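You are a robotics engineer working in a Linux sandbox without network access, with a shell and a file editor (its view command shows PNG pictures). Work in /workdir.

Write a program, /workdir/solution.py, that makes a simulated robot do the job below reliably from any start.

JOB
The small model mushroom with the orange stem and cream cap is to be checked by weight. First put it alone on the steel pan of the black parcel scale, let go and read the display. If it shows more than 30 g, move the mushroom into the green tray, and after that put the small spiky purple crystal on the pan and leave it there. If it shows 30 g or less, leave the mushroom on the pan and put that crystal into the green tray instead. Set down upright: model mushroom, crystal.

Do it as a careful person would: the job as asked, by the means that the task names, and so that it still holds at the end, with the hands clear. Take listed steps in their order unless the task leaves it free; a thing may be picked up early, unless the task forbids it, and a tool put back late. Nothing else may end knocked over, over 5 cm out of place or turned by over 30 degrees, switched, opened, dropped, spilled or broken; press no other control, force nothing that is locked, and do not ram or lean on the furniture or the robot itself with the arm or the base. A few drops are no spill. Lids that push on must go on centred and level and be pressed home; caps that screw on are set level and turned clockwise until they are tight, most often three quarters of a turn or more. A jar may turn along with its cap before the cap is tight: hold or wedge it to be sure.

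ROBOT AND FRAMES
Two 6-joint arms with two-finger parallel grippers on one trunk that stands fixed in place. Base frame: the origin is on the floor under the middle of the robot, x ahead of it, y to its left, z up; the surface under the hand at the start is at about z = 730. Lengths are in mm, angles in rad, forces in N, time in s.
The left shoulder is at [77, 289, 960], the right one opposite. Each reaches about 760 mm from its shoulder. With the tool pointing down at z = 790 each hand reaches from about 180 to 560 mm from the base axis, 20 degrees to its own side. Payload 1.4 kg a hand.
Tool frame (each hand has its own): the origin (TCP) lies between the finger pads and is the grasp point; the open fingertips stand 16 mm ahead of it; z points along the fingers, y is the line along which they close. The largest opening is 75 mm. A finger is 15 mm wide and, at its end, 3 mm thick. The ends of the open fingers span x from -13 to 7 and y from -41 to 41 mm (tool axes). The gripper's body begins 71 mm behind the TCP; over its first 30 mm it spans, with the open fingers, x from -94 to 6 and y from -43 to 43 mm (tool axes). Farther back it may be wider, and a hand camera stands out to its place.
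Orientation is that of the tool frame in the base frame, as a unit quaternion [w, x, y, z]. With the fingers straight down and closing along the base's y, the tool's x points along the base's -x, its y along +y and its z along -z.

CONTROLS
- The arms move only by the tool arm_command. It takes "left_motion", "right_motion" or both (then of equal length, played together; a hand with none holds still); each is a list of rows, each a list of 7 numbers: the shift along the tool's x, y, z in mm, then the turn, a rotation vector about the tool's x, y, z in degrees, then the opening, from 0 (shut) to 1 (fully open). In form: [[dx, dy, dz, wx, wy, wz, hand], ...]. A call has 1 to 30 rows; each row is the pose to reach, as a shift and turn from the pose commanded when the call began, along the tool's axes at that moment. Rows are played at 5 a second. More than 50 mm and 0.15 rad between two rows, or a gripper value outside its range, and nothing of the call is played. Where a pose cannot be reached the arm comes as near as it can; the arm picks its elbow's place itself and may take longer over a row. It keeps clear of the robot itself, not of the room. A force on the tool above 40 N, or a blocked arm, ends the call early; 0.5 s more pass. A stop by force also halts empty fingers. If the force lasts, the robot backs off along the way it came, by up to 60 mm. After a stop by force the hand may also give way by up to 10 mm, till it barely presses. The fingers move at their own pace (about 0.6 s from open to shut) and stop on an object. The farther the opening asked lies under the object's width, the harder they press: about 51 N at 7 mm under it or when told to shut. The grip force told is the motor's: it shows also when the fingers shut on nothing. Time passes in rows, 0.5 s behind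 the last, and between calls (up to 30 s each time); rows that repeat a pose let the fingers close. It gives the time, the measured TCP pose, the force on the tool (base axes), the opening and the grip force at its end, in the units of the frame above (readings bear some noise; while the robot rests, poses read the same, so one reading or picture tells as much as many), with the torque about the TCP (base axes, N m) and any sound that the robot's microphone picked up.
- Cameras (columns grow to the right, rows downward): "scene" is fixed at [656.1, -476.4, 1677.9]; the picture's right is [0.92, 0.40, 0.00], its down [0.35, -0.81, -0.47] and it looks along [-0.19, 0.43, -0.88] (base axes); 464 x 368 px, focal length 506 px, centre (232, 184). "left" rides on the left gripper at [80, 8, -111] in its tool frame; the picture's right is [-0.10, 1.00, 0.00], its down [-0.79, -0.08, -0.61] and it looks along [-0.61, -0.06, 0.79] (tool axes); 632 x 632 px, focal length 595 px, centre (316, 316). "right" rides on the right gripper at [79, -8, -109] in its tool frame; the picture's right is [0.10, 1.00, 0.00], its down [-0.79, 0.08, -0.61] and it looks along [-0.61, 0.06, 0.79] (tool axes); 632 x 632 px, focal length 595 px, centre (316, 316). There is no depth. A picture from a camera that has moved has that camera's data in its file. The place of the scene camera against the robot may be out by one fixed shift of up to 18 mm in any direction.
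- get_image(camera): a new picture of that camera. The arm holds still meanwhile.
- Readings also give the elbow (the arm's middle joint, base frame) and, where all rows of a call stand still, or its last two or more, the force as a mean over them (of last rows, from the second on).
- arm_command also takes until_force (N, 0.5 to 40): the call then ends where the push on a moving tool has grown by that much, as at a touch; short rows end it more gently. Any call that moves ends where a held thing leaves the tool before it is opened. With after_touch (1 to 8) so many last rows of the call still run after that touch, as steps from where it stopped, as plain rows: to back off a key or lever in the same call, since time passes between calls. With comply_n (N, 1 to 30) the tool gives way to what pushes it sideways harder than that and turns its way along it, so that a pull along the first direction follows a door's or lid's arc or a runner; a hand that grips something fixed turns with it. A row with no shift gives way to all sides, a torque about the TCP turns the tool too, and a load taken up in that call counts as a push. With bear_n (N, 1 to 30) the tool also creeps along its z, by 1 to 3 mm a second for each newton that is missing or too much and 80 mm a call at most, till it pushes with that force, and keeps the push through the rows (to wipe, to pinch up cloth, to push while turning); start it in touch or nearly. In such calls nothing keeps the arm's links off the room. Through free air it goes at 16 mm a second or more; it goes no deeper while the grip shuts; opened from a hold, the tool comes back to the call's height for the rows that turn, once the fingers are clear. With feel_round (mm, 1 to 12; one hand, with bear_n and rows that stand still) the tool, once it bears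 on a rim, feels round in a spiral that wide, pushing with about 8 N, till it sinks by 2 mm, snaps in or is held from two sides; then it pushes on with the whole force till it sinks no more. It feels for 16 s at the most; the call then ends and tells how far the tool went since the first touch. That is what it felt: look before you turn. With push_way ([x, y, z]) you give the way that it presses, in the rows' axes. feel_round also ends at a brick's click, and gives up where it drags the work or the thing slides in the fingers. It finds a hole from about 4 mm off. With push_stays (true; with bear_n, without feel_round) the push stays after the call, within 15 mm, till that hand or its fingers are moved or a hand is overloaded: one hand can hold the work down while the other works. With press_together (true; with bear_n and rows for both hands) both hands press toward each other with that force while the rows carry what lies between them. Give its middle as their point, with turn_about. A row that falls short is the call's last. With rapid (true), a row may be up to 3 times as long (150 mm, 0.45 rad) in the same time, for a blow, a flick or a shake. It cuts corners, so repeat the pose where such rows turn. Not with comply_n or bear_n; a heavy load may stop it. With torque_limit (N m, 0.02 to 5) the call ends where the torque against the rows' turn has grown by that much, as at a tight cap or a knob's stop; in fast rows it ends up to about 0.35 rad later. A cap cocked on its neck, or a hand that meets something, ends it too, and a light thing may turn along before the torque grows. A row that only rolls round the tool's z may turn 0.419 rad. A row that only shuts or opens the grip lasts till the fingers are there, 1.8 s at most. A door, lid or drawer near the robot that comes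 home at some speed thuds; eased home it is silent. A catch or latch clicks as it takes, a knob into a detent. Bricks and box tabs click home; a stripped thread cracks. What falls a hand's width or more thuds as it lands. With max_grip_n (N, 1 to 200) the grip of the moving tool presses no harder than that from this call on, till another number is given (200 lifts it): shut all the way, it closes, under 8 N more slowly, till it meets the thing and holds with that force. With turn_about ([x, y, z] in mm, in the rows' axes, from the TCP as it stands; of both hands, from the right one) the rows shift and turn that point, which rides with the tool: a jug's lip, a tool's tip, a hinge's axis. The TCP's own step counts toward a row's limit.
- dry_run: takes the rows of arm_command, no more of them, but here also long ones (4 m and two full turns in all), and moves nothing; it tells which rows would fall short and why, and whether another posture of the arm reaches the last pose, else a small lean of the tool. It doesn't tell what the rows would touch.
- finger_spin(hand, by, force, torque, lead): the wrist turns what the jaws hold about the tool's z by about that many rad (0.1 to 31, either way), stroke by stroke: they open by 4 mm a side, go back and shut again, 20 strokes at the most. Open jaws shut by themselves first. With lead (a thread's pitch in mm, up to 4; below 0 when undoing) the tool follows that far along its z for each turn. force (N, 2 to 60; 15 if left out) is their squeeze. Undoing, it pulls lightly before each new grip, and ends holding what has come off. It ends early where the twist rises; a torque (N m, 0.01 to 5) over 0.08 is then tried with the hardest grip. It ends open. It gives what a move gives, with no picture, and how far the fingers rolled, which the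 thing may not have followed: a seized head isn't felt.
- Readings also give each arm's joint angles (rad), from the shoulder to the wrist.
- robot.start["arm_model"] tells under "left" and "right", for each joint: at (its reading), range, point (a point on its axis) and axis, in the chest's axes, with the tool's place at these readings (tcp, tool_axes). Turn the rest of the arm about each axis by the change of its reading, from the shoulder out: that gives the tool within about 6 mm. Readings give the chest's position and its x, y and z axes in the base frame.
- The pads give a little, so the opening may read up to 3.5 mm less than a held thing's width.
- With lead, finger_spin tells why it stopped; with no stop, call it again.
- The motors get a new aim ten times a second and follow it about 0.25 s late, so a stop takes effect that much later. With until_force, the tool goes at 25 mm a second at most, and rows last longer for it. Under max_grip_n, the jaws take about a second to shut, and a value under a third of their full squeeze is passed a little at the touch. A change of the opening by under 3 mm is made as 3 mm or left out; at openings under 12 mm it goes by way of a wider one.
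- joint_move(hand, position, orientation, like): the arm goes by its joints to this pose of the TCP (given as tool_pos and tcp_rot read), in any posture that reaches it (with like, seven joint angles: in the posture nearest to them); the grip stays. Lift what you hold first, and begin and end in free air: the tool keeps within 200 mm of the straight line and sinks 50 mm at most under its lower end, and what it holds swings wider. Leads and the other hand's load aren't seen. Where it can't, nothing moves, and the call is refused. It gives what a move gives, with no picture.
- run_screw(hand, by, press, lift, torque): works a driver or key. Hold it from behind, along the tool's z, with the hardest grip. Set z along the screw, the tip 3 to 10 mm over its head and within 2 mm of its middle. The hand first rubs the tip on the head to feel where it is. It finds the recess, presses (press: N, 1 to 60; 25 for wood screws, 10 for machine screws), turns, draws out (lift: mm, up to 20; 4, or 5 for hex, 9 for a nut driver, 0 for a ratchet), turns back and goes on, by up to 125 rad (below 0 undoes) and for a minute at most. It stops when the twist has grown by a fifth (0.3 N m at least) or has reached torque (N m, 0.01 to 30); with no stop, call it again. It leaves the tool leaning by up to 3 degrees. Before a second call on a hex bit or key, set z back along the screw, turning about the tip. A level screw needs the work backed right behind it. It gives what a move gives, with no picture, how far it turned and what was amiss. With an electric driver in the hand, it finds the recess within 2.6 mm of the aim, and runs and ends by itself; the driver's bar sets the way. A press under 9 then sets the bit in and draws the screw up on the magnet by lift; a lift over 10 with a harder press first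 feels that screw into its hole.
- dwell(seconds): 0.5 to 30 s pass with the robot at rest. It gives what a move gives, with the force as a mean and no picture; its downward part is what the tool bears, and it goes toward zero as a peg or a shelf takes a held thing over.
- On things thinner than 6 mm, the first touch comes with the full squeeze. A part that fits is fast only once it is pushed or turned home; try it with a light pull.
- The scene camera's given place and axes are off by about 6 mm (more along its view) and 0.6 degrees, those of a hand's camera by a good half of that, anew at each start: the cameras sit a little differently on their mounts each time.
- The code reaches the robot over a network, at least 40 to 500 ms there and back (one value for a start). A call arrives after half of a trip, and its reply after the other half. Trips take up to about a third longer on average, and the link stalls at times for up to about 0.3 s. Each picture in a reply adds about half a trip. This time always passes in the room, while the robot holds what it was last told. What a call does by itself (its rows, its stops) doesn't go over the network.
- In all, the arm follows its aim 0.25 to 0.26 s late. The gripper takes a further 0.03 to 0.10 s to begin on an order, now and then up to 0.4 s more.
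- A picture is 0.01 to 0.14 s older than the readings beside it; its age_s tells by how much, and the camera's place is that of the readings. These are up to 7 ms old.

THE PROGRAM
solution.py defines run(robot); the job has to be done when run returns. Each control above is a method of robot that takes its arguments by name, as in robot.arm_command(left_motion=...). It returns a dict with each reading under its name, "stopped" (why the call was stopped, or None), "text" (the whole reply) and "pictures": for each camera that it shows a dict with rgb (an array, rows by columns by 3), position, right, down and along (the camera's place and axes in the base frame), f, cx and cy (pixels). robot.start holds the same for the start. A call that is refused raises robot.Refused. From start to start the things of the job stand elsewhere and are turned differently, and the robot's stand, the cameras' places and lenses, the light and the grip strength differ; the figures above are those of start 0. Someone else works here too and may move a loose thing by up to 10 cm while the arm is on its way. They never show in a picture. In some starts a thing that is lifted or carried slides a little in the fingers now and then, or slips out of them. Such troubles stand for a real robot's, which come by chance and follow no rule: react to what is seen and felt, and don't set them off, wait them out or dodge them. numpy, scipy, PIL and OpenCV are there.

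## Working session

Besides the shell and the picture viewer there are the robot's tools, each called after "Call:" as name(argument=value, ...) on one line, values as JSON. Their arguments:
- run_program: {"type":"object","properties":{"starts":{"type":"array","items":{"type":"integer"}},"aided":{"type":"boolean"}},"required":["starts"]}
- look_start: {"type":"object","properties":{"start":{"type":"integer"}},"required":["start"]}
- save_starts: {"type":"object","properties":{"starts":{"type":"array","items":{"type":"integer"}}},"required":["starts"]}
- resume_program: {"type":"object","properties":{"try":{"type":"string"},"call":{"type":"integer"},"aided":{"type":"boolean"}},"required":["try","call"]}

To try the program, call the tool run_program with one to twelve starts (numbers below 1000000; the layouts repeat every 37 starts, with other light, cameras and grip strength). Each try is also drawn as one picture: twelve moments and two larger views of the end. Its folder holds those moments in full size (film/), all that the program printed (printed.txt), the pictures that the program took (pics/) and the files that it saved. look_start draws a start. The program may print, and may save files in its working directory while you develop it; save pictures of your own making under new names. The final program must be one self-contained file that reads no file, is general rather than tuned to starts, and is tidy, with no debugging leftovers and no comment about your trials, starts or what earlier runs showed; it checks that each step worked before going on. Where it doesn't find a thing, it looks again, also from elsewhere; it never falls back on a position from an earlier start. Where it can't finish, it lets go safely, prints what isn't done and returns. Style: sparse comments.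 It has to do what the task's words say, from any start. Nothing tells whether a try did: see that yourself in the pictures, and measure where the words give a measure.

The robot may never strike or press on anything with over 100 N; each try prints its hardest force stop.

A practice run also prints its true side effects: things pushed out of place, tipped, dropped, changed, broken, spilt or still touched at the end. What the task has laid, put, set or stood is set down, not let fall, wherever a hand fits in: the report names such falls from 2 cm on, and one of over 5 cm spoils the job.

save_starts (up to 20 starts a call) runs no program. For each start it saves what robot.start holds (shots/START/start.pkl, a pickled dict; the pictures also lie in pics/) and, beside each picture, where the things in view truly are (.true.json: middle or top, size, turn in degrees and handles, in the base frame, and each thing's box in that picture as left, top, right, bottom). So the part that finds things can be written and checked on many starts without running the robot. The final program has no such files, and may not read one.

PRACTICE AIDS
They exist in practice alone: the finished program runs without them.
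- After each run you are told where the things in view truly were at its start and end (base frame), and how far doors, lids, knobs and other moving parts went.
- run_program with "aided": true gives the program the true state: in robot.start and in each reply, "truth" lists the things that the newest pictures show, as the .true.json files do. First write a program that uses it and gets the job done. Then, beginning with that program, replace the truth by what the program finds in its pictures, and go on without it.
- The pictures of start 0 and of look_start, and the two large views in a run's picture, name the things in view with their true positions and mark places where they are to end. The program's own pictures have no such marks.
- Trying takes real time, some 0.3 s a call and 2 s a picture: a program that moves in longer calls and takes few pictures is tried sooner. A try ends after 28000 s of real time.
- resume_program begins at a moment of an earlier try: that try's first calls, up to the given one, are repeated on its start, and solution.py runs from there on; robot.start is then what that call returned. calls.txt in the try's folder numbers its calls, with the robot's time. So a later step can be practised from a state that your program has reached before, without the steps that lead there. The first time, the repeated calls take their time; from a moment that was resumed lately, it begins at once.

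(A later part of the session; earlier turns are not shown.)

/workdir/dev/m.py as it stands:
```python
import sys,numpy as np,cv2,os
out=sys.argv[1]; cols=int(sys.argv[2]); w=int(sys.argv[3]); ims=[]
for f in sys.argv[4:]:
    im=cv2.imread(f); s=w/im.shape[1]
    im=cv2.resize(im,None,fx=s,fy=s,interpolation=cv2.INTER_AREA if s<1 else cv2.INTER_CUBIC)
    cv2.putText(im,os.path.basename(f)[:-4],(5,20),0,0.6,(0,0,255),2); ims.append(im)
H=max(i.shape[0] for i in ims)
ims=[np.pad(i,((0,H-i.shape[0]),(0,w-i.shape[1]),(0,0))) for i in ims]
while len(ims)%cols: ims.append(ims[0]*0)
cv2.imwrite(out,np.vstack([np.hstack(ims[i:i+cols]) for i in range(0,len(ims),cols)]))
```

View /workdir/runs/076_start522/film.png

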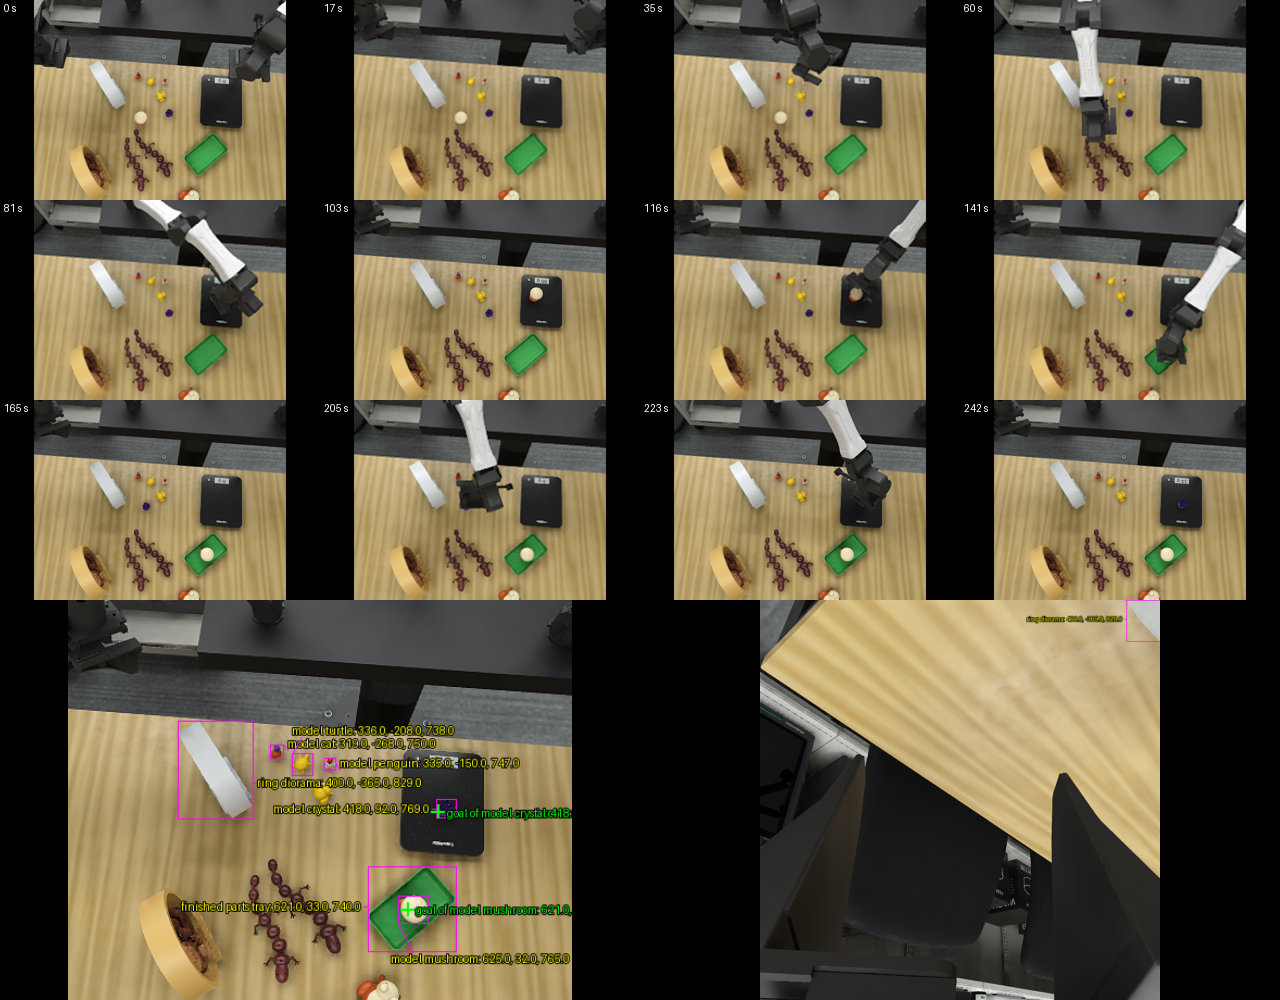

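```bash
cd /workdir && ls runs/074_start17 runs/074_start17/pics | head -150 | tr '\n' ' '; echo; cat runs/074_start17/printed.txt | head -20; cut -c1-200 runs/074_start17/log.txt | head -120
```

```text
runs/074_start17: calls.txt film film.png log.txt map.png pics printed.txt solution.py  runs/074_start17/pics: 000_left.json 000_left.png 000_right.json 000_right.png 000_scene.json 000_scene.png 002_left.json 002_left.png 005_right.json 005_right.png 006_scene.json 006_scene.png 008_left.json 008_left.png 011_left.json 011_left.png 013_left.json 013_left.png 017_right.json 017_right.png 020_right.json 020_right.png 022_right.json 022_right.png 025_right.json 025_right.png 028_scene.json 028_scene.png 030_right.json 030_right.png 035_scene.json 035_scene.png 037_right.json 037_right.png 040_right.json 040_right.png 042_right.json 042_right.png 045_right.json 045_right.png 046_scene.json 046_scene.png 047_right.json 047_right.png 051_right.json 051_right.png 054_right.json 054_right.png 055_scene.json 055_scene.png 057_right.json 057_right.png 072_right.json 072_right.png 076_left.json 076_left.png 078_left.json 078_left.png 081_scene.json 081_scene.png 082_scene.json 082_scene.png 084_left.json 084_left.png 087_left.json 087_left.png 089_left.json 089_left.png 095_left.json 095_left.png 098_left.json 098_left.png 099_scene.json 099_scene.png 100_left.json 100_left.png 103_left.json 103_left.png 113_scene.json 113_scene.png 115_right.json 115_right.png 117_right.json 117_right.png 120_right.json 120_right.png 122_right.json 122_right.png 125_right.json 125_right.png 127_right.json 127_right.png 129_right.json 129_right.png 132_right.json 132_right.png 134_right.json 134_right.png 136_right.json 136_right.png 140_left.json 140_left.png 142_left.json 142_left.png 145_left.json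 145_left.png 147_left.json 147_left.png 149_left.json 149_left.png 152_left.json 152_left.png 154_left.json 154_left.png 157_left.json 157_left.png 164_scene.json 164_scene.png 167_left.json 167_left.png 169_left.json 169_left.png 170_scene.json 170_scene.png 172_left.json 172_left.png 185_left.json 185_left.png 187_left.json 187_left.png 193_scene.json 193_scene.png 196_left.json 196_left.png 199_left.json 199_left.png 203_left.json 203_left.png 204_scene.json 
Trying again: the mushroom is not where it was.
The display shows 55 g.
Trying again: laid on its side.
Done.
  3.9 #1 follow l to [ 272.2  497.8 1010.    43.     0.    20.1] err [-1.3 -1.1 -1.3 -0.1  0.1 -0.4] lead [3.4 3.1 0.9] w 74.9
  7.8 #3 follow r to [ 272.2 -497.6 1010.   -43.     0.    20.1] err [-1.1 -0.1 -1.2 -0.2 -0.1 -0.2] lead [ 3.3 -1.8  0.8] w 74.9
  7.8 #5 survey [453.8  46.5   0. ] [695.9  38.8   1.9] [([450.0, 40.0, 739.0], -90.0), ([690.0, 26.0, 740.0], -73.0)]
  7.8 #5 route [ 284.2  421.3 1021.4   30.3    0.    20.2] [ 282.2  170.5 1005.5  -18.7    0.    26.3] cost [0. 0. 0.]
 12.9 #6 follow l to [ 290.   150.1 1010.   -14.3    0.    25.8] err [-1.5  0.2 -1.4  0.   0.3 -0.4] lead [ 2.3 -0.8  0.9] w 74.9
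 12.9 #7 route [ 272.1  141.3 1017.6  -12.9    0.1   22.7] [ 255.9  132.2 1026.6  -11.7    0.1   20. ] cost [0.  0.1 0.1]
 15.6 #8 follow l to [ 239.6  123.2 1035.7  -10.4    0.    17.2] err [ 0.5 -0.1 -0.7 -0.2  0.2 -0.2] lead [ 0.2 -1.9  0.9] w 74.9
 15.6 #9 align left True [ 0.2 -2.1  7.   3.7 -1.6  1.9] [ 0.7  0.5 -0.5 -1.   0.7 -3.1] [-6.5  0.1  2.1]
 15.6 #9 route [ 252.4  151.2 1039.9  -13.8   -1.    18.4] [ 264.7  181.4 1037.8  -20.7   -0.5   17.8] cost [0.1 0.  0. ]
 18.8 #10 follow l to [ 277.1  211.5 1035.7  -27.6    0.    17.2] err [ 0.6 -0.6 -1.   0.1 -0.  -0.4] lead [-2.   1.1 -2.3] w 74.9
 18.8 #11 align left True [ 1.2  0.2 -2.3 -0.1  0.2  0.2] [ 0.5  0.4 -0.4 -1.4  0.9 -3.1] [-6.5  1.1  0.5]
 18.8 #11 calibrate left (0, 3) [453.8  46.5   0. ] [692.6  35.2   1.9] eye 2 [ 1.5 -1.1  3.8]
 18.8 #11 route [ 253.2  314.9 1013.4   -0.7    0.1   19.4] [ 277.8  388.8 1008.6   20.4    0.1   19.3] cost [0. 0. 0.]
 23.1 #12 follow l to [ 272.2  497.8 1010.    43.     0.    20.1] err [-0.1 -2.2 -0.7 -0.   0.1 -0.3] lead [1.7 4.7 0.5] w 74.9
 23.1 #12 route [ 282.9 -333.8 1012.    -9.    -0.1   20.8] [ 274.5 -265.6 1028.     3.8   -0.    19. ] cost [0.  0.  0.1]
 26.9 #13 follow r to [ 250.7  -75.2 1036.4   17.8    0.    17.2] err [-0.6 -0.1 -1.3  0.3 -0.1 -0.2] lead [1.3 1.  0.5] w 74.9
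 26.9 #14 align right True [ 6.2 -1.9  2.  -1.7  0.2 -2.4] [-0.5 -0.2 -0.1  2.   1.2  1.6] [12.3  2.5  3.5]
 26.9 #14 route [ 295.4 -119.2 1045.4   28.3    0.1   18.3] [ 334.5 -161.6 1053.9   40.2    0.1   22.1] cost [0.1 0.  0.1]
 30.8 #15 follow r to [ 373.5 -203.9 1062.4   52.1    0.    25.8] err [ 0.4  0.3 -1.6 -0.1 -0.3 -0.2] lead [ 0.8 -0.1  0.9] w 74.9
 30.8 #16 align right True [ 2.3  1.4 -0.5  0.1 -0.2 -0.1] [-0.  -0.3  0.   1.7  0.8  1.8] [14.3  2.   3.7]
 30.8 #16 calibrate right (0, 3) [453.8  46.5   0. ] [693.6  35.8   1.9] eye 2 [ 1.2 -0.1 -0. ]
 30.8 #16 route [ 298.1 -151.3 1068.8   31.9   -0.3   21.6] [ 365.1 -237.7 1053.4    3.4   -0.1   20. ] cost [0.1 0.  0.2]
 35.1 #17 follow r to [ 290.  -150.  1020.   -25.8    0.    17.2] err [-0.2  0.1 -1.9  0.2  0.1 -0.3] lead [-1.2 -1.2 -2. ] w 74.9
 35.1 #18 route [ 284.2 -256.5 1015.    -5.2    0.    17.2] [ 280.1 -368.8 1022.7    1.1    0.    16.7] cost [0.2 0.  0.3]
 39.2 #19 follow r to [ 285.  -475.  1020.    22.9    0.    17.2] err [-0.1 -0.3 -1.7  0.  -0.1 -0.1] lead [ 0.9 -0.3  1.1] w 74.9
 39.2 #20 find_outline Place(x=np.float64(456.19791757048847), y=np.float64(-408.33264142341216), yaw=np.float64(0.6341988767423103)) [ 2.4  0.2 -1.7]
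 39.2 #20 candidates mushroom [array([ 568.6, -237.5,  730. ])]
 39.2 #20 candidates crystal [array([ 539.8, -123. ,  730. ])]
 39.2 #20 route [ 294.9 -406.3 1025.8    2.2    0.    14.9] [ 293.3 -447.9 1002.7  -33.     0.    16.2] cost [0.3 0.1 0. ]
 44.4 #21 follow r to [ 272.2 -497.6 1010.   -43.     0.    20.1] err [-0.6  0.1  0.9  0.2  0.1 -0.3] lead [ 3.2 -2.6  0.1] w 74.9
 44.4 #22 survey [453.8  46.5   0. ] [693.6  35.8   1.9] [([450.0, 40.0, 739.0], -90.0), ([690.0, 26.0, 740.0], -73.0)]
 44.4 #22 candidates mushroom [array([ 568.2, -238. ,  730. ]), array([ 542.5, -359.6,  730. ])]
 44.4 #22 candidates crystal [array([ 539.8, -123. ,  730. ])]
 44.4 #22 locate ok
 44.4 #22 cheapest_move 6.0 ('right', array([ 560.7, -236.7,  763.6,   -5.5,    0. ,   25. ]), array([465.7,  41.6, 781.6,  40.1,   0. ,  25. ]))
 44.4 #22 route [ 343.3 -392.4  961.2  -19.5    0.1   17.8] [ 410.8 -282.7  885.3   -4.2    0.    27.2] cost [0. 0. 0.]
 49.5 #23 follow r to [ 519.5 -232.8  819.6   -5.5    0.    25. ] err [-0.4  0.4  1.7  0.2 -0.1  0.2] lead [ 0.4  0.1 -3.8] w 74.9
 49.5 #24 measure mushroom (array([ 534.5, -291.8,  732.9]), array([0., 0.])) exp [ 568.6 -237.5  730. ] true ([527.0, -299.0, 761.0], 0, -65.0)
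 49.5 #24 pick TROUBLE the mushroom is not where it was
 53.4 #25 grip 75.0 74.9 [ 519.4 -232.4  821.4]
 53.4 #25 route [ 422.1 -261.   920.2   -2.2   -0.1   30.2] [ 302.4 -481.3 1020.7  -37.     0.    15.5] cost [4.2 0.  0. ]
 57.5 #26 follow r to [ 272.2 -497.6 1010.   -43.     0.    20.1] err [ 2.  -1.4  2.4  0.1 -0.   0.5] lead [-1.2  0.5 -0.2] w 74.9
 57.5 #27 survey [453.8  46.5   0. ] [693.6  35.8   1.9] [([450.0, 40.0, 739.0], -90.0), ([690.0, 26.0, 740.0], -73.0)]
 57.5 #27 candidates mushroom [array([ 536.7, -289.8,  730. ]), array([ 542.3, -360.2,  730. ])]
 57.5 #27 candidates crystal [array([ 539.8, -123. ,  730. ])]
 57.5 #27 candidates mushroom [array([ 536.7, -289.8,  730. ]), array([ 542.3, -360.2,  730. ])]
 57.5 #27 route [ 316.4 -418.8  968.5  -27.6   -0.    19.4] [ 340.  -370.8  932.3  -15.    -0.    18.4] cost [0. 0. 0.]
 61.3 #28 follow r to [ 398.  -301.   894.3    1.2    0.    17.2] err [-0.9  0.8 -0.4 -0.   0.1 -0.1] lead [ 4.2  0.5 -0.3] w 74.9
 61.3 #29 measure mushroom (array([ 534.4, -291.1,  731.9]), array([0., 0.])) exp [ 536.7 -289.8  730. ] true ([527.0, -299.0, 761.0], 0, -65.0)
 61.3 #29 locate ok
 61.3 #29 cheapest_move 15.1 ('right', array([ 533.8, -288.9,  761.3,  -73.9,    0. ,   50. ]), array([470. ,  45.2, 779.3,  40.1,   0. ,  50. ]))
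 61.3 #29 cheapest_move 15.1 ('right', array([ 533.8, -288.9,  761.3,  -73.9,    0. ,   50. ]), array([470. ,  45.2, 779.3,  40.1,   0. ,  50. ]))
 61.3 #29 route [ 405.7 -320.3  883.4  -26.7    0.    28.5] [ 452.5 -257.9  861.8  -53.1    0.    40.2] cost [0.  0.3 0.8]
 72.6 #30 follow r to [ 510.7 -208.6  817.3  -73.9    0.    50. ] err [-1.4 -0.1  1.5  0.1 -0.  -0.4] lead [ 1.5  0.6 -3.3] w 74.9
 72.6 #31 measure mushroom (array([ 532.7, -289.4,  734.3]), array([0., 0.])) exp [ 534.4 -291.1  730. ] true ([527.0, -299.0, 761.0], 0, -65.0)
 77.0 #32 follow r to [ 532.1 -287.1  771.6  -73.9    0.    50. ] err [-1.4 -0.3 -1.6  0.1 -0.2 -0. ] lead [-3.2 -3.5 -5.5] w 74.9
 77.0 #33 measure mushroom (array([ 533.8, -291.9,  732.4]), array([0., 0.])) exp [ 532.7 -289.4  734.3] true ([527.0, -299.0, 761.0], 0, -65.0)
 81.1 #34 follow r to [ 533.1 -289.6  763.7  -73.9    0.    50. ] err [ 0.6  0.4  0.2 -0.  -0.1  0.2] lead [ 2.1 -2.3 -2. ] w 74.9
 81.1 #35 measure mushroom (array([ 533.8, -291.3,  732.6]), array([0., 0.])) exp [ 533.8 -291.9  732.4] true ([527.0, -299.0, 761.0], 0, -65.0)
 81.1 #37 correct_height -2.6
 89.4 #38 grip 0 47.5 [ 536.2 -290.3  761.7]
 91.1 #39 follow r to [ 536.2 -290.3  787.7  -73.8    0.3   50.2] err [-3.3 -0.8 -4.8 -0.1 -0.9  0. ] lead [ 5.3 -0.1 10.7] w 47.5
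 91.1 #40 check_hold grip in tool [-10.4  -1.5  -9.2] axis [ 0.4 -0.5] foot [ 531.3 -290.4  751.7] true ([527.0, -299.0, 781.0], 1, -64.0)
 91.1 #40 pick ok
 91.1 #40 route [ 434.2 -211.7  830.4  -42.2   -0.4   33.2] [428.4 -29.5 794.4  12.9  -0.3  41.8] cost [2.6 0.3 0.1]
100.6 #41 follow r to [467.5  44.9 805.1  40.1  -0.2  50.9] err [-3.1 -3.3 -4.  -0.2  0.1 -1. ] lead [5.2 3.6 2.5] w 47.5
100.6 #42 check_hold grip in tool [-10.7  -1.2  -9.2] axis [0.7 0.4] foot [464.4  40.4 770. ] true ([460.0, 37.0, 799.0], 1, 49.0)
103.7 #44 follow r to [467.5  44.6 789.8  40.1  -0.3  50.7] err [0.6 0.1 1.4 0.2 0.  0.2] lead [4.3 3.  0.8] w 47.5
103.7 #45 check_hold grip in tool [-10.8  -1.2  -9. ] axis [-0.2 -0.2] foot [468.8  44.1 760. ] true ([464.0, 40.0, 790.0], 2, 50.0)
105.8 #46 nudge [-1.  -0.8 -3. ] [469.1  46.  790.6]
107.1 #47 nudge [-1.6 -1.4 -3. ] [469.   46.3 789.3]
108.3 #48 nudge [-1.5 -1.5 -3. ] [467.6  44.  785.8]
109.6 #49 nudge [-0.8 -0.4 -3. ] [466.5  43.3 782.5]
110.9 #50 nudge [-0.3 -0.  -3. ] [466.8  44.1 780.8]
112.2 #51 nudge [-0.4 -0.4 -3. ] [467.6  45.2 780.6]
113.5 #52 nudge [-0.8 -1.  -3. ] [469.   46.  780.9]
114.8 #53 nudge [0.  0.  7.1] [469.1  45.7 781.3]
116.7 #54 grip 56.5 56.5 [468.7  45.7 780.9]
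118.5 #55 grip 66.0 66.2 [467.7  45.2 780.4]
121.4 #56 follow r to [404.1  -8.8 836.4  40.4  -0.1  52.6] err [ 1.1  1.9  2.3 -0.1  0.1  0.6] lead [-2.1 -1.5  1.1] w 66.2
121.4 #56 place ok
121.4 #57 measure mushroom (array([468.9,  47.7, 750.5]), array([0., 0.])) exp [470.7  45.6 750.4] true ([466.0, 41.0, 779.0], 0, 50.0)
121.4 #57 bring ok
121.4 #57 route [ 365.9 -171.2  896.5   20.3    0.    41.4] [ 332.4 -344.2  947.6  -10.     0.    30.5] cost [0. 0. 0.]
127.0 #58 follow r to [ 272.2 -497.6 1010.   -43.     0.    20.1] err [-0.3  0.3 -2.   0.1 -0.2 -0.3] lead [ 0.1 -1.6  1.4] w 74.9
127.0 #58 route [293.8 355.2 966.6  15.4   0.   16. ] [315.5 214.7 923.9 -12.1   0.   12.3] cost [0. 0. 0.]
131.3 #59 follow l to [337.3  74.3 881.3 -39.6   0.    8.6] err [ 0.1  1.3 -0.8  0.2 -0.2  0.1] lead [-0.3 -3.1 -0.7] w 74.9
131.3 #60 align left True [-1.1  2.3 -2.8  0.2  0.1 -0.3] [ 0.7  0.  -0.3 -1.6  1.  -3. ] [-8.7  2.1  0.6]
131.3 #60 display_face True
131.3 #60 read_face 55
131.3 #60 route [337.7  85.5 873.1 -45.2  -0.    5.6] [338.6  93.3 869.1 -51.   -0.    2.8] cost [0. 0. 0.]
134.2 #61 follow l to [339.4 101.1 865.2 -56.8   0.    0. ] err [-0.6  0.5  0.9  0.2 -0.4 -0.1] lead [ 2.3  0.6 -1.7] w 74.9
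134.2 #62 align left True [-0.5 -2.4  0.2 -0.2 -0.2 -0. ] [ 0.7  0.  -0.3 -1.5  0.8 -2.8] [-8.8 -0.2  0.6]
134.2 #62 display_face True
134.2 #62 read_face 55
134.2 #62 route [312.2 243.2 929.8 -16.   -0.4   7.4] [297.4 347.7 956.   10.5  -0.2  14. ] cost [0. 0. 0.]
139.5 #63 follow l to [ 272.2  497.8 1010.    43.     0.    20.1] err [-1.  -0.5 -1.3 -0.2  0.1 -0.2] lead [1.2 1.9 0.7] w 74.9
139.5 #64 survey [453.8  46.5   0. ] [693.6  35.8   1.9] [([450.0, 40.0, 739.0], -90.0), ([690.0, 26.0, 740.0], -73.0)]
139.5 #64 candidates mushroom [array([469.5,  50.3, 748. ]), array([ 542.5, -359.6,  730. ])]
139.5 #64 candidates crystal [array([ 539.8, -123. ,  730. ])]
139.5 #64 locate ok
139.5 #65 survey [453.8  46.5   0. ] [693.6  35.8   1.9] [([450.0, 40.0, 739.0], -90.0), ([690.0, 26.0, 740.0], -73.0)]
139.5 #65 candidates mushroom [array([469.5,  50.3, 748. ]), array([ 542.5, -359.6,  730. ])]
139.5 #65 candidates crystal [array([ 539.8, -123. ,  730. ])]
139.5 #65 locate ok
139.5 #65 cheapest_move 10.0 ('left', array([466.9,  48.9, 779.3, -31.7,   0. ,  50. ]), array([682.5,  65.7, 765.3, -33.2,   0. ,  50. ]))
139.5 #65 route [312.8 362.4 950.9  18.    0.1  29.9] [354.3 227.6 893.1  -6.9   0.   39.9] cost [0. 0. 0.]
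145.8 #66 follow l to [395.8  92.8 835.3 -31.7   0.   50. ] err [-1.8  2.1 -2.   0.3 -0.3 -0.5] lead [ 2.8 -4.6  1.1] w 74.9
145.8 #67 align left True [-0.5  2.6  0.7  0.2 -0.1  0.1] [ 0.7 -0.1 -0.1 -2.   0.9 -3. ] [-9.1  2.2  1.9]
145.8 #67 measure mushroom (array([468.8,  48.1, 749.5]), array([0., 0.])) exp [468.9  47.7 748. ] true ([466.0, 41.0, 779.0], 0, 50.0)
152.1 #68 follow l to [395.7  93.2 836.8 -31.7   0.   50. ] err [ 0.3 -1.5  0.1 -0.3  0.1  0.1] lead [ 1.3 -2.5 -0.3] w 74.9
152.1 #69 align left True [ 0.2 -0.3 -0.1 -0.1 -0.1  0. ] [ 0.7 -0.1 -0.1 -1.9  0.8 -3. ] [-8.8  2.4  1.7]
152.1 #69 measure mushroom (array([468.8,  48.3, 749.5]), array([0., 0.])) exp [468.8  48.1 749.5] true ([466.0, 41.0, 779.0], 0, 50.0)
159.8 #70 follow l to [466.8  49.5 786.8 -31.7   0.   50. ] err [-0.2  0.3  0.6  0.1 -0.2  0. ] lead [ 0.6 -2.3 -2.4] w 74.9
159.8 #71 measure mushroom (array([468.1,  49. , 749.7]), array([0., 0.])) exp [468.8  48.3 749.5] true ([466.0, 41.0, 779.0], 0, 50.0)
163.1 #72 follow l to [466.1  50.2 781.  -31.7   0.   50. ] err [ 1.5 -2.3  1.2 -0.1 -0.1  0.3] lead [ 1.8 -1.5 -1.2] w 74.9
164.5 #73 follow l to [466.1  50.2 781.  -31.7   0.   50. ] err [0.8 0.7 0.1 0.4 0.2 0. ] lead [0.2 1.9 2.6] w 74.9
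165.7 #74 follow l to [466.1  50.2 781.  -31.7   0.   50. ] err [-1.1  2.  -2.1  0.2  0.3 -0.2] lead [ 1.  -0.6  4.6] w 74.9
167.0 #75 follow l to [466.1  50.2 781.  -31.7   0.   50. ] err [-1.1  1.3 -1.9  0.2  0.  -0.4] lead [ 4.  -3.4  8.3] w 74.9
167.0 #76 measure mushroom (array([468.6,  48.2, 749.7]), array([0., 0.])) exp [468.1  49.  749.7] true ([466.0, 41.0, 779.0], 0, 50.0)
```

```bash
cd /workdir && grep -v -E " route | nudge " runs/074_start17/log.txt | awk '$1>170' | cut -c1-190 | head -70; python3 dev/m.py /tmp/s.png 4 400 runs/074_start17/pics/{113_scene,115_right,117_right,120_right,122_right,125_right,140_left,142_left,145_left,147_left,149_left,152_left}.png
```

```text
170.3 #77 follow l to [466.6  49.4 781.  -31.7   0.   50. ] err [-0.7 -0.3  0.1 -0.1  0.  -0.1] lead [ 3.8 -5.   8.2] w 74.9
170.3 #78 measure mushroom (array([468.5,  46.9, 749.8]), array([0., 0.])) exp [468.6  48.2 749.7] true ([466.0, 41.0, 779.0], 0, 50.0)
170.3 #80 correct_height -1.8
178.3 #81 grip 0 48.2 [465.7  48.  780.1]
180.1 #82 follow l to [465.7  48.  806.1 -32.   -0.4  49.9] err [-1.8  1.3 -5.  -0.   0.  -0.5] lead [ 4.9 -4.9 12.5] w 48.2
180.1 #83 check_hold grip in tool [-10.1  -0.7  -9.2] axis [1.3 0.3] foot [461.9  49.1 769.4] true ([462.0, 41.0, 799.0], 1, 49.0)
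180.1 #83 pick ok
180.1 #83 TOPPLE mushroom [555.1  55.5 748. ] 239.58224439835752 [543.4  34.  793.7 -56.3  50.1  30.2]
185.9 #84 follow l to [543.4  34.  808.7 -56.3  50.1  30.2] err [-3.   0.2 -3.1 -0.8 -0.5 -0.9] lead [5.  0.5 1.6] w 48.2
187.4 #85 follow l to [543.4  34.  793.7 -56.3  50.1  30.2] err [-1.  -0.9 -0.9 -0.2 -0.  -0.3] lead [5.6 1.6 2.1] w 48.2
189.2 #86 MOVED finished parts tray [690.0, 26.0, 740.0] [693.0, 28.0, 740.0]
189.2 #86 grip 75.0 74.9 [544.1  33.3 794.4]
191.2 #87 follow l to [543.4  34.  838.7 -56.3  50.1  30.2] err [ 0.5  0.5 -1.5  0.1  0.   0.3] lead [ 3.5 -1.1 11.5] w 74.9
196.4 #88 grip 0 0.0 [543.3  34.9 837.6]
198.4 #89 grip 75.0 74.9 [543.3  34.9 837.6]
203.5 #90 follow l to [ 272.2  497.8 1010.    43.     0.    20.1] err [-0.5 -1.  -1.8 -0.1  0.1  0. ] lead [1.1 1.6 1.5] w 74.9
203.5 #91 survey [453.8  46.5   0. ] [693.6  35.8   1.9] [([450.0, 40.0, 739.0], -90.0), ([693.0, 28.0, 740.0], -74.0)]
203.5 #91 candidates mushroom [array([ 542.6, -359.9,  730. ])]
203.5 #91 candidates crystal [array([ 539.8, -123. ,  730. ])]
203.5 #91 candidates mushroom [array([ 542.6, -359.9,  730. ])]
208.6 #92 follow r to [482.9 -90.2 894.3  27.4   0.   17.2] err [-1.3  0.8  0.2  0.2  0.1 -0.1] lead [ 0.8  0.8 -2.5] w 74.9
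208.6 #93 measure mushroom None exp [602.4 -18.9 730. ] true ([613.0, -37.0, 752.0], 83, -125.0)
212.9 #94 follow r to [463.5 -10.2 894.3  -7.    0.   17.2] err [-0.7  0.3 -0.1  0.2  0.1 -0.1] lead [ 0.8  0.2 -2.3] w 74.9
212.9 #95 measure mushroom None exp [602.4 -18.9 730. ] true ([613.0, -37.0, 752.0], 83, -125.0)
219.0 #96 follow r to [433.9 -51.1 912.3  34.7   0.   17.2] err [-0.1  1.1 -1.2 -0.1  0.  -0.1] lead [ 0.5 -1.9  3.5] w 74.9
219.0 #97 measure mushroom None exp [543.3  34.9 748. ] true ([613.0, -37.0, 752.0], 83, -125.0)
225.1 #98 follow r to [404.5  25.8 912.3   0.3   0.   17.2] err [-1.3 -0.3  0.3  0.2 -0.2 -0.1] lead [ 1.4  0.9 -2.5] w 74.9
225.1 #99 measure mushroom None exp [543.3  34.9 748. ] true ([613.0, -37.0, 752.0], 83, -125.0)
230.6 #100 follow r to [ 558.1 -166.3  987.2   16.1    0.    34.4] err [-0.7 -0.7 -2.6 -0.2 -0.2 -0.5] lead [ 2.8  0.4 11.5] w 74.9
230.6 #101 measure mushroom None exp [827.8 -78.9 730. ] true ([613.0, -37.0, 752.0], 83, -125.0)
235.5 #102 follow r to [530.9 -89.7 960.1  -1.1   0.   25.8] err [-0.6  0.9  1.4  0.2  0.2  0.3] lead [ 1.3 -0.2 -3.6] w 74.9
235.5 #103 measure mushroom None exp [827.8 -78.9 730. ] true ([613.0, -37.0, 752.0], 83, -125.0)
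241.1 #104 follow r to [505.7 -55.1 964.8  29.4   0.   25.8] err [ 2.  -0.6  2.4 -0.3  0.2  0.3] lead [-1.7  2.1 -5.3] w 74.9
241.1 #105 measure mushroom None exp [653.3  34.9 734. ] true ([613.0, -37.0, 752.0], 83, -125.0)
246.3 #106 follow r to [520.4 -49.7 876.   29.4   0.   25.8] err [-0.3  0.4  1.2  0.1  0.1  0.3] lead [-0.9 -1.9 -8.8] w 74.9
246.3 #107 measure mushroom None exp [653.3  34.9 734. ] true ([613.0, -37.0, 752.0], 83, -125.0)
251.7 #108 follow r to [480.6  25.4 872.   38.6   0.   25.8] err [-0.7  1.3  0.1 -0.  -0.1 -0. ] lead [ 0.2  0.  -3.3] w 74.9
251.7 #109 measure mushroom None exp [598.3 130.2 730. ] true ([613.0, -37.0, 752.0], 83, -125.0)
256.0 #110 follow r to [467.   17.7 960.8  38.6   0.   25.8] err [ 0.8  0.7 -1.3 -0.  -0.1  0.1] lead [-0.4 -0.7  9.3] w 74.9
256.0 #111 measure mushroom None exp [598.3 130.2 730. ] true ([613.0, -37.0, 752.0], 83, -125.0)
262.9 #112 follow r to [ 272.2 -497.6 1010.   -43.     0.    20.1] err [-0.1 -2.4 -0.8 -0.1  0.  -0. ] lead [0.7 1.7 0.1] w 74.9
266.7 #113 follow l to [362.5 190.7 911.3 -21.6   0.   17.2] err [-1.  -0.2 -0.6  0.1  0.1 -0.3] lead [ 3.3 -2.3 -0. ] w 74.9
266.7 #114 measure mushroom None exp [488.3 130.2 748. ] true ([613.0, -37.0, 752.0], 83, -125.0)
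273.4 #115 follow l to [350.3 109.1 911.3  12.7   0.   17.2] err [-1.2  0.9 -0.3  0.1  0.1  0.1] lead [ 1.3 -1.2 -0.5] w 74.9
273.4 #116 measure mushroom None exp [488.3 130.2 748. ] true ([613.0, -37.0, 752.0], 83, -125.0)
278.5 #117 follow l to [325.5 123.6 911.3 -35.4   0.   17.2] err [ 1.3  0.2  1.3  0.  -0.1  0. ] lead [-1.8 -1.4  0.9] w 74.9
278.5 #118 measure mushroom None exp [433.3  34.9 748. ] true ([613.0, -37.0, 752.0], 83, -125.0)
285.4 #119 follow l to [294.2  47.2 911.3  -1.    0.   17.2] err [-0.7  1.2 -1.1 -0.2  0.1 -0.2] lead [ 1.1 -2.3  0.2] w 74.9
285.4 #120 measure mushroom None exp [433.3  34.9 748. ] true ([613.0, -37.0, 752.0], 83, -125.0)
291.9 #121 follow l to [388.1  36.9 893.3 -40.1   0.   17.2] err [ 1.1  0.8  0.1  0.5  0.  -0. ] lead [-2.1 -2.5 -1.9] w 74.9
291.9 #122 measure mushroom None exp [488.3 -60.4 730. ] true ([613.0, -37.0, 752.0], 83, -125.0)
295.3 #123 follow l to [350.7 -36.7 893.3  -5.7   0.   17.2] err [-1.4  0.2  0.3 -0.3 -0.3 -0. ] lead [ 0.6 -0.6 -2.3] w 74.9
295.3 #124 measure mushroom None exp [488.3 -60.4 730. ] true ([613.0, -37.0, 752.0], 83, -125.0)
302.3 #125 follow l to [448.6  55.8 936.6 -33.8   0.   17.2] err [-0.1 -0.3  0.1 -0.   0.1 -0.1] lead [ 0.8  0.6 -2.6] w 74.9
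302.3 #126 measure mushroom (array([598.9,  -0.1, 752.4]), array([ 34.5, -45.4])) exp [598.3 -60.4 730. ] true ([613.0, -37.0, 752.0], 83, -125.0)
302.3 #126 locate ok
302.3 #126 cheapest_move 2396.3 ('right', array([622.6, -33. , 760.1, -52.7,  11.5, -24.3]), array([702.8,   7.3, 765.1,  50.5,   0. ,  60. ]))
302.3 #126 cheapest_move 26.4 ('left', array([622.5, -30.4, 760.8, -52.7,  11.5,  45.7]), array([378. , 267. , 752.7,  60. ,   0. ,  45.7]))
312.6 #127 follow l to [575.8  12.2 816.8 -52.7  11.5  36.6] err [-2.6  0.8 -1.   0.1 -0.4 -0.5] lead [ 4.  -1.1 -2.1] w 74.9
312.6 #128 measure mushroom (array([601.6,   0.3, 751.5]), array([ 35.1, -44.9])) exp [598.9  -0.1 750.5] true ([613.0, -37.0, 752.0], 83, -125.0)
317.4 #129 follow l to [565.3  29.1 817.8 -52.   11.5  45.7] err [-0.5 -0.1 -3.6  0.  -0.1 -0.1] lead [0.9 0.3 7.2] w 74.9
318.6 #130 follow l to [565.3  29.1 817.8 -52.   11.5  45.7] err [-0.9  0.  -1.4 -0.3  0.1 -0.2] lead [ 4.1 -1.  11.8] w 74.9
320.6 #131 follow l to [592.5   2.6 792.6 -52.   11.5  45.7] err [-0.3  0.8  0.6  0.2 -0.1  0.2] lead [-0.3 -1.2 -4.2] w 74.9
322.3 #132 follow l to [607.5 -12.1 778.6 -52.   11.5  45.7] err [0.4 0.6 1.7 0.2 0.1 0.1] lead [-1.2 -1.5 -6. ] w 74.9
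323.8 #133 follow l to [619.6 -23.8 767.4 -52.   11.5  45.7] err [ 0.4  0.5  0.4 -0.   0.3  0. ] lead [-1.9 -1.5 -5.8] w 74.9
325.0 #134 follow l to [625.6 -29.7 761.8 -52.   11.5  45.7] err [ 0.7  0.7  0.3 -0.1 -0.1 -0.1] lead [-2.7 -1.8 -5.8] w 74.9
329.2 #136 grip 0 47.2 [625.8 -30.  762.3]
330.9 #137 follow l to [625.8 -30.  788.3 -51.8  11.3  45.6] err [-0.4  1.2 -4.5 -0.  -0.1 -0.3] lead [ 2.4 -4.3 14.8] w 47.2
330.9 #138 check_hold grip in tool [ 0.6 -0.7  9.2] axis [ 36.7 -43.8] foot [600.9   1.  773.3] true ([615.0, -34.0, 772.0], 84, -129.0)
330.9 #138 pick ok
```

View /tmp/s.png

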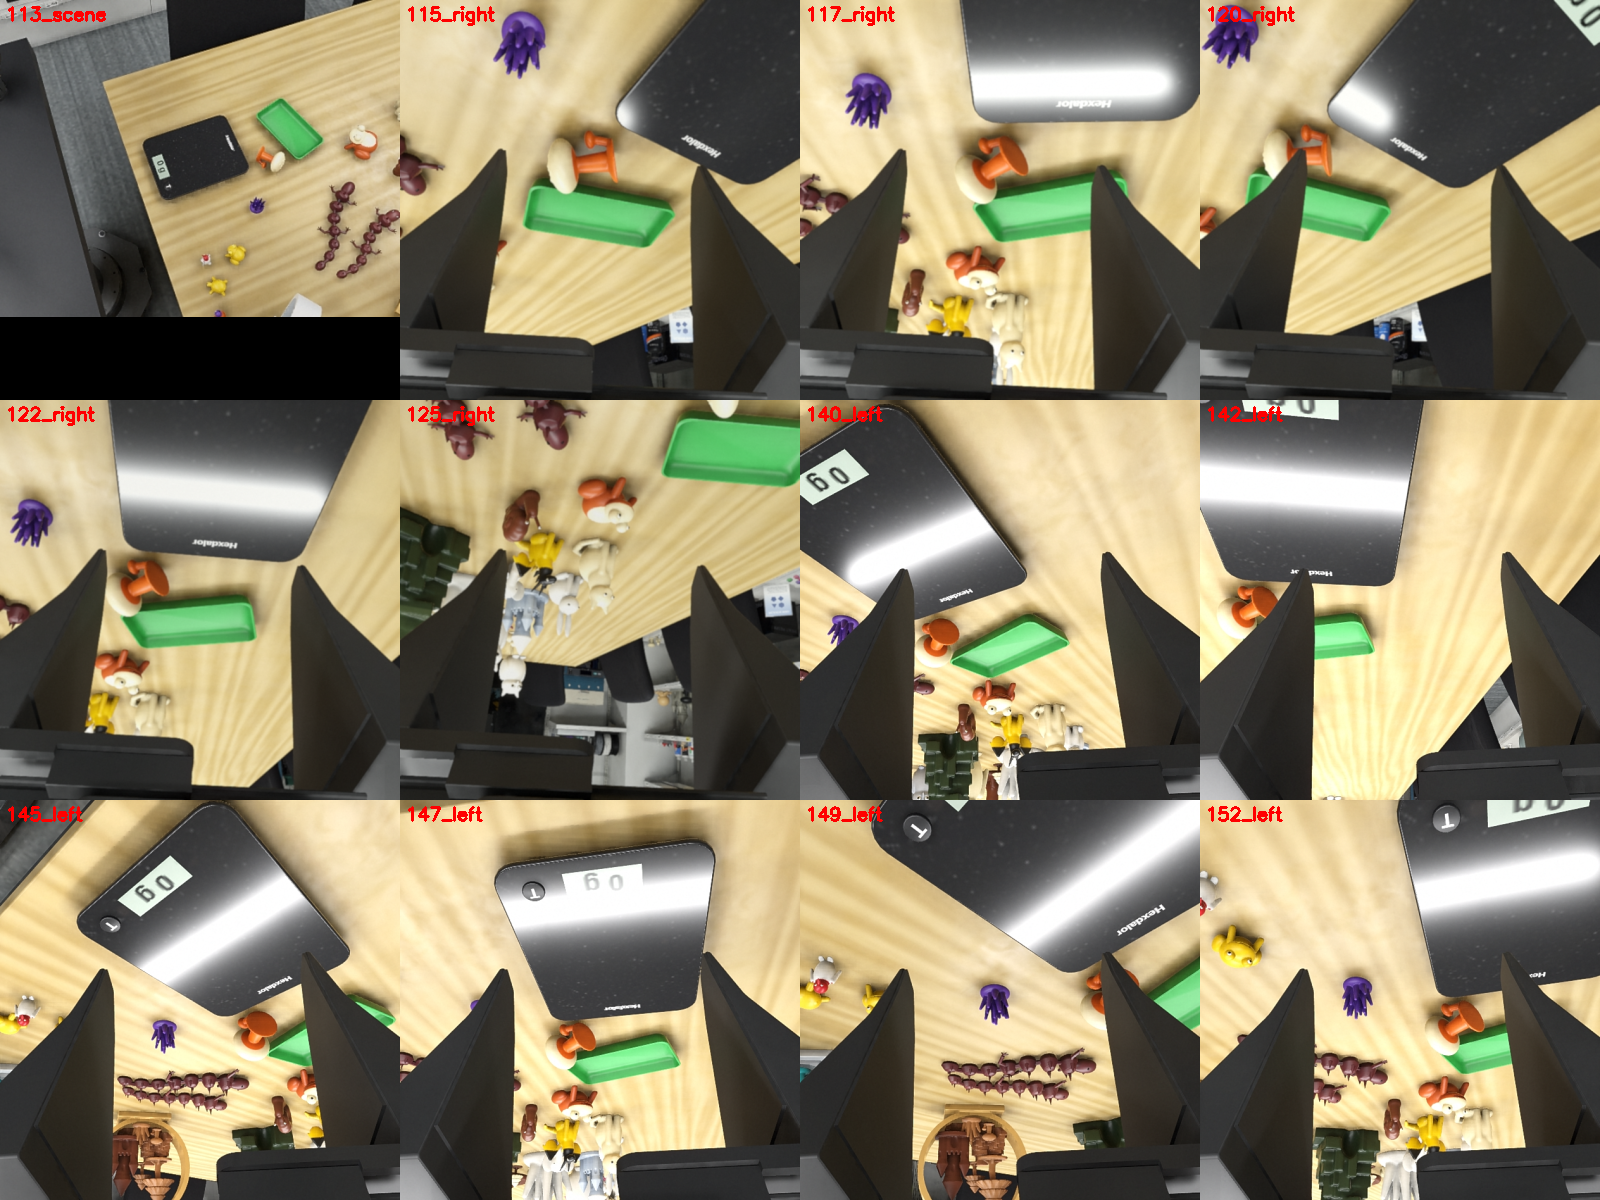

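```bash
cd /workdir && grep -n "^def \|^class \|^[A-Z_]* = " src/2_view.py src/1_base.py | cut -c1-150; ls dev
```

```text
src/2_view.py:3:def morph(mask, operation, radius):
src/2_view.py:8:def contours(mask, least=0):
src/2_view.py:13:def hull(pixels):
src/2_view.py:17:def paint(canvas, pixels, value=1):
src/2_view.py:23:def outward(corners):
src/2_view.py:28:def outside(pixels, probes):
src/2_view.py:35:def sample(image, pixels, fill=0.0):
src/2_view.py:39:def unhidden(pixels):
src/2_view.py:47:class View:
src/2_view.py:113:def find_box(view, mask, size, z):
src/2_view.py:130:def find_tray(view):
src/2_view.py:134:def find_scale(view):
src/2_view.py:145:def facing(views, scale):
src/2_view.py:152:def shifted(view, shape, others, colour=None):
src/2_view.py:161:def spot(view, kind):
src/2_view.py:183:def find_outline(views, shape, near, least, hole=None):
src/2_view.py:220:def finger_tip(view, expected):
src/2_view.py:231:def register(view, pivot, spread, places, plays):
src/2_view.py:275:def match_blob(view, kind, outline, axis):
src/2_view.py:300:def rim(view, shape, pose):
src/2_view.py:309:def contrast(view, pixels, normals, step):
src/2_view.py:314:def find_edges(view, shape, pose, reach, mask):
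src/2_view.py:326:def lean_to_cap(view, kind, pose, slack):
src/2_view.py:338:def support(view, shape, pose, edges, tolerance):
src/2_view.py:344:def refine(view, kind, pose, slack):
src/2_view.py:374:def trimmed(view, kind, outline, pose):
src/2_view.py:382:def fit_blob(view, kind, outline, guess, slack):
src/2_view.py:395:def sightings(view, kind, expected, within, slack, other_axes):
src/2_view.py:415:DIGITS = """
src/2_view.py:418:GLYPHS = [
src/2_view.py:423:def display_face(view, scale):
src/2_view.py:438:def read_face(face):
src/1_base.py:20:UP = np.array([0.0, 0.0, 1.0])
src/1_base.py:21:TABLE = 730.0
src/1_base.py:22:PAN = TABLE + 18
src/1_base.py:23:TRAY_FLOOR = TABLE + 4
src/1_base.py:24:TRAY_RIM = TABLE + 20
src/1_base.py:25:TALLEST = TABLE + 210
src/1_base.py:26:OVERHEAD = TABLE + 280
src/1_base.py:27:CARRY = TABLE + 42
src/1_base.py:29:SCALE_SIZE = (219, 169)
src/1_base.py:30:TRAY_SIZE = (160, 90)
src/1_base.py:31:PAN_SIZE = (140, 146)
src/1_base.py:32:PAN_MIDDLE = 18
src/1_base.py:33:DISPLAY_MIDDLE = -86
src/1_base.py:34:TARE_BUTTON = (-86, -55, PAN)
src/1_base.py:37:LIMIT_G = 30
src/1_base.py:38:GRIP_N = 25
src/1_base.py:39:REGRIP_COST = 6
src/1_base.py:43:class Trouble(Exception):
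src/1_base.py:47:class Turned(Trouble):
src/1_base.py:53:def turn(vector):
src/1_base.py:57:def rotation_vector(rot):
src/1_base.py:61:def wrap(angles):
src/1_base.py:65:def excess(value, limit, step):
src/1_base.py:69:def clearance(aside, over):
src/1_base.py:74:def crowding(gaps, *limits):
src/1_base.py:80:def unit(vector):
src/1_base.py:84:def level(heading):
src/1_base.py:88:def angle(a, b):
src/1_base.py:92:def swing(a, b):
src/1_base.py:98:def frames(states):
src/1_base.py:104:def state_of(point, rot):
src/1_base.py:108:def moved(states, shift):
src/1_base.py:114:def span(a, b):
src/1_base.py:118:def slab(size, corner, z):
src/1_base.py:123:def lathe(profile, sides=32):
src/1_base.py:128:def spheroid(radius, half_height, z):
src/1_base.py:133:class Place(namedtuple("Place", "x y yaw")):
src/1_base.py:152:class Kind:
src/1_base.py:173:MUSHROOM = Kind(
src/1_base.py:177:CRYSTAL = Kind(
src/1_base.py:181:SCALE_SHAPE = slab(SCALE_SIZE, 20, PAN - 0.5)
src/1_base.py:182:TRAY_SHAPE = np.vstack([slab(TRAY_SIZE, 11, TRAY_RIM), slab((151, 81), 11, TABLE + 6)])
src/1_base.py:188:def posed(shape, pose):
src/1_base.py:192:def grip_point(kind, pose):
src/1_base.py:196:def stands(pose):
src/1_base.py:200:def sloping_axes(slope, count):
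src/1_base.py:204:def stable_axes(kind):
src/1_base.py:210:def settled_axis(kind, pose):
src/1_base.py:218:def resting(kind, point, axis):
src/1_base.py:225:def seated(kind, pose, states):
src/1_base.py:235:def stand_off(kind, states):
after.sh
all.pkl
base0.py
base1.py
blind.py
build.py
dbg.py
e10.py
e11.py
e12.py
e13.py
e14.py
e15.py
e16.py
e17.py
e18.py
e19.py
e2.py
e20.py
e21.py
e22.py
e23.py
e24.py
e25.py
e26.py
e27.py
e28.py
e29.py
e3.py
e30.py
e31.py
e32.py
e33.py
e34.py
e35.py
e36.py
e37.py
e38.py
e39.py
e4.py
e40.py
e41.py
e42.py
e43.py
e44.py
e45.py
e46.py
e47.py
e48.py
e49.py
e5.py
e50.py
e6.py
e7.py
e8.py
e9.py
e_scene.py
ed.py
final_047.py
final_052.py
final_058.py
final_067.py
final_076.py
glyphs.py
glyphs.txt
kin.py
lcd.pkl
lg.sh
light.py
m.py
main.py
mont.py
names.py
other.py
pert.py
pic.py
replay.py
resume.py
ring.pkl
rv.py
skew.py
slides.py
solution_dbg_041.py
src_v1
src_v2
src_v3
src_v4
src_v5
src_v6
src_v7
src_v8
src_v9
summ.py
t1.py
t10.py
t2.py
t3.py
t4.py
t5.py
t6.py
t7.py
t8.py
t9.py
topple.py
u1.py
u2.py
u3.py
u4.py
upturn.py
vis0.py
which.py
```

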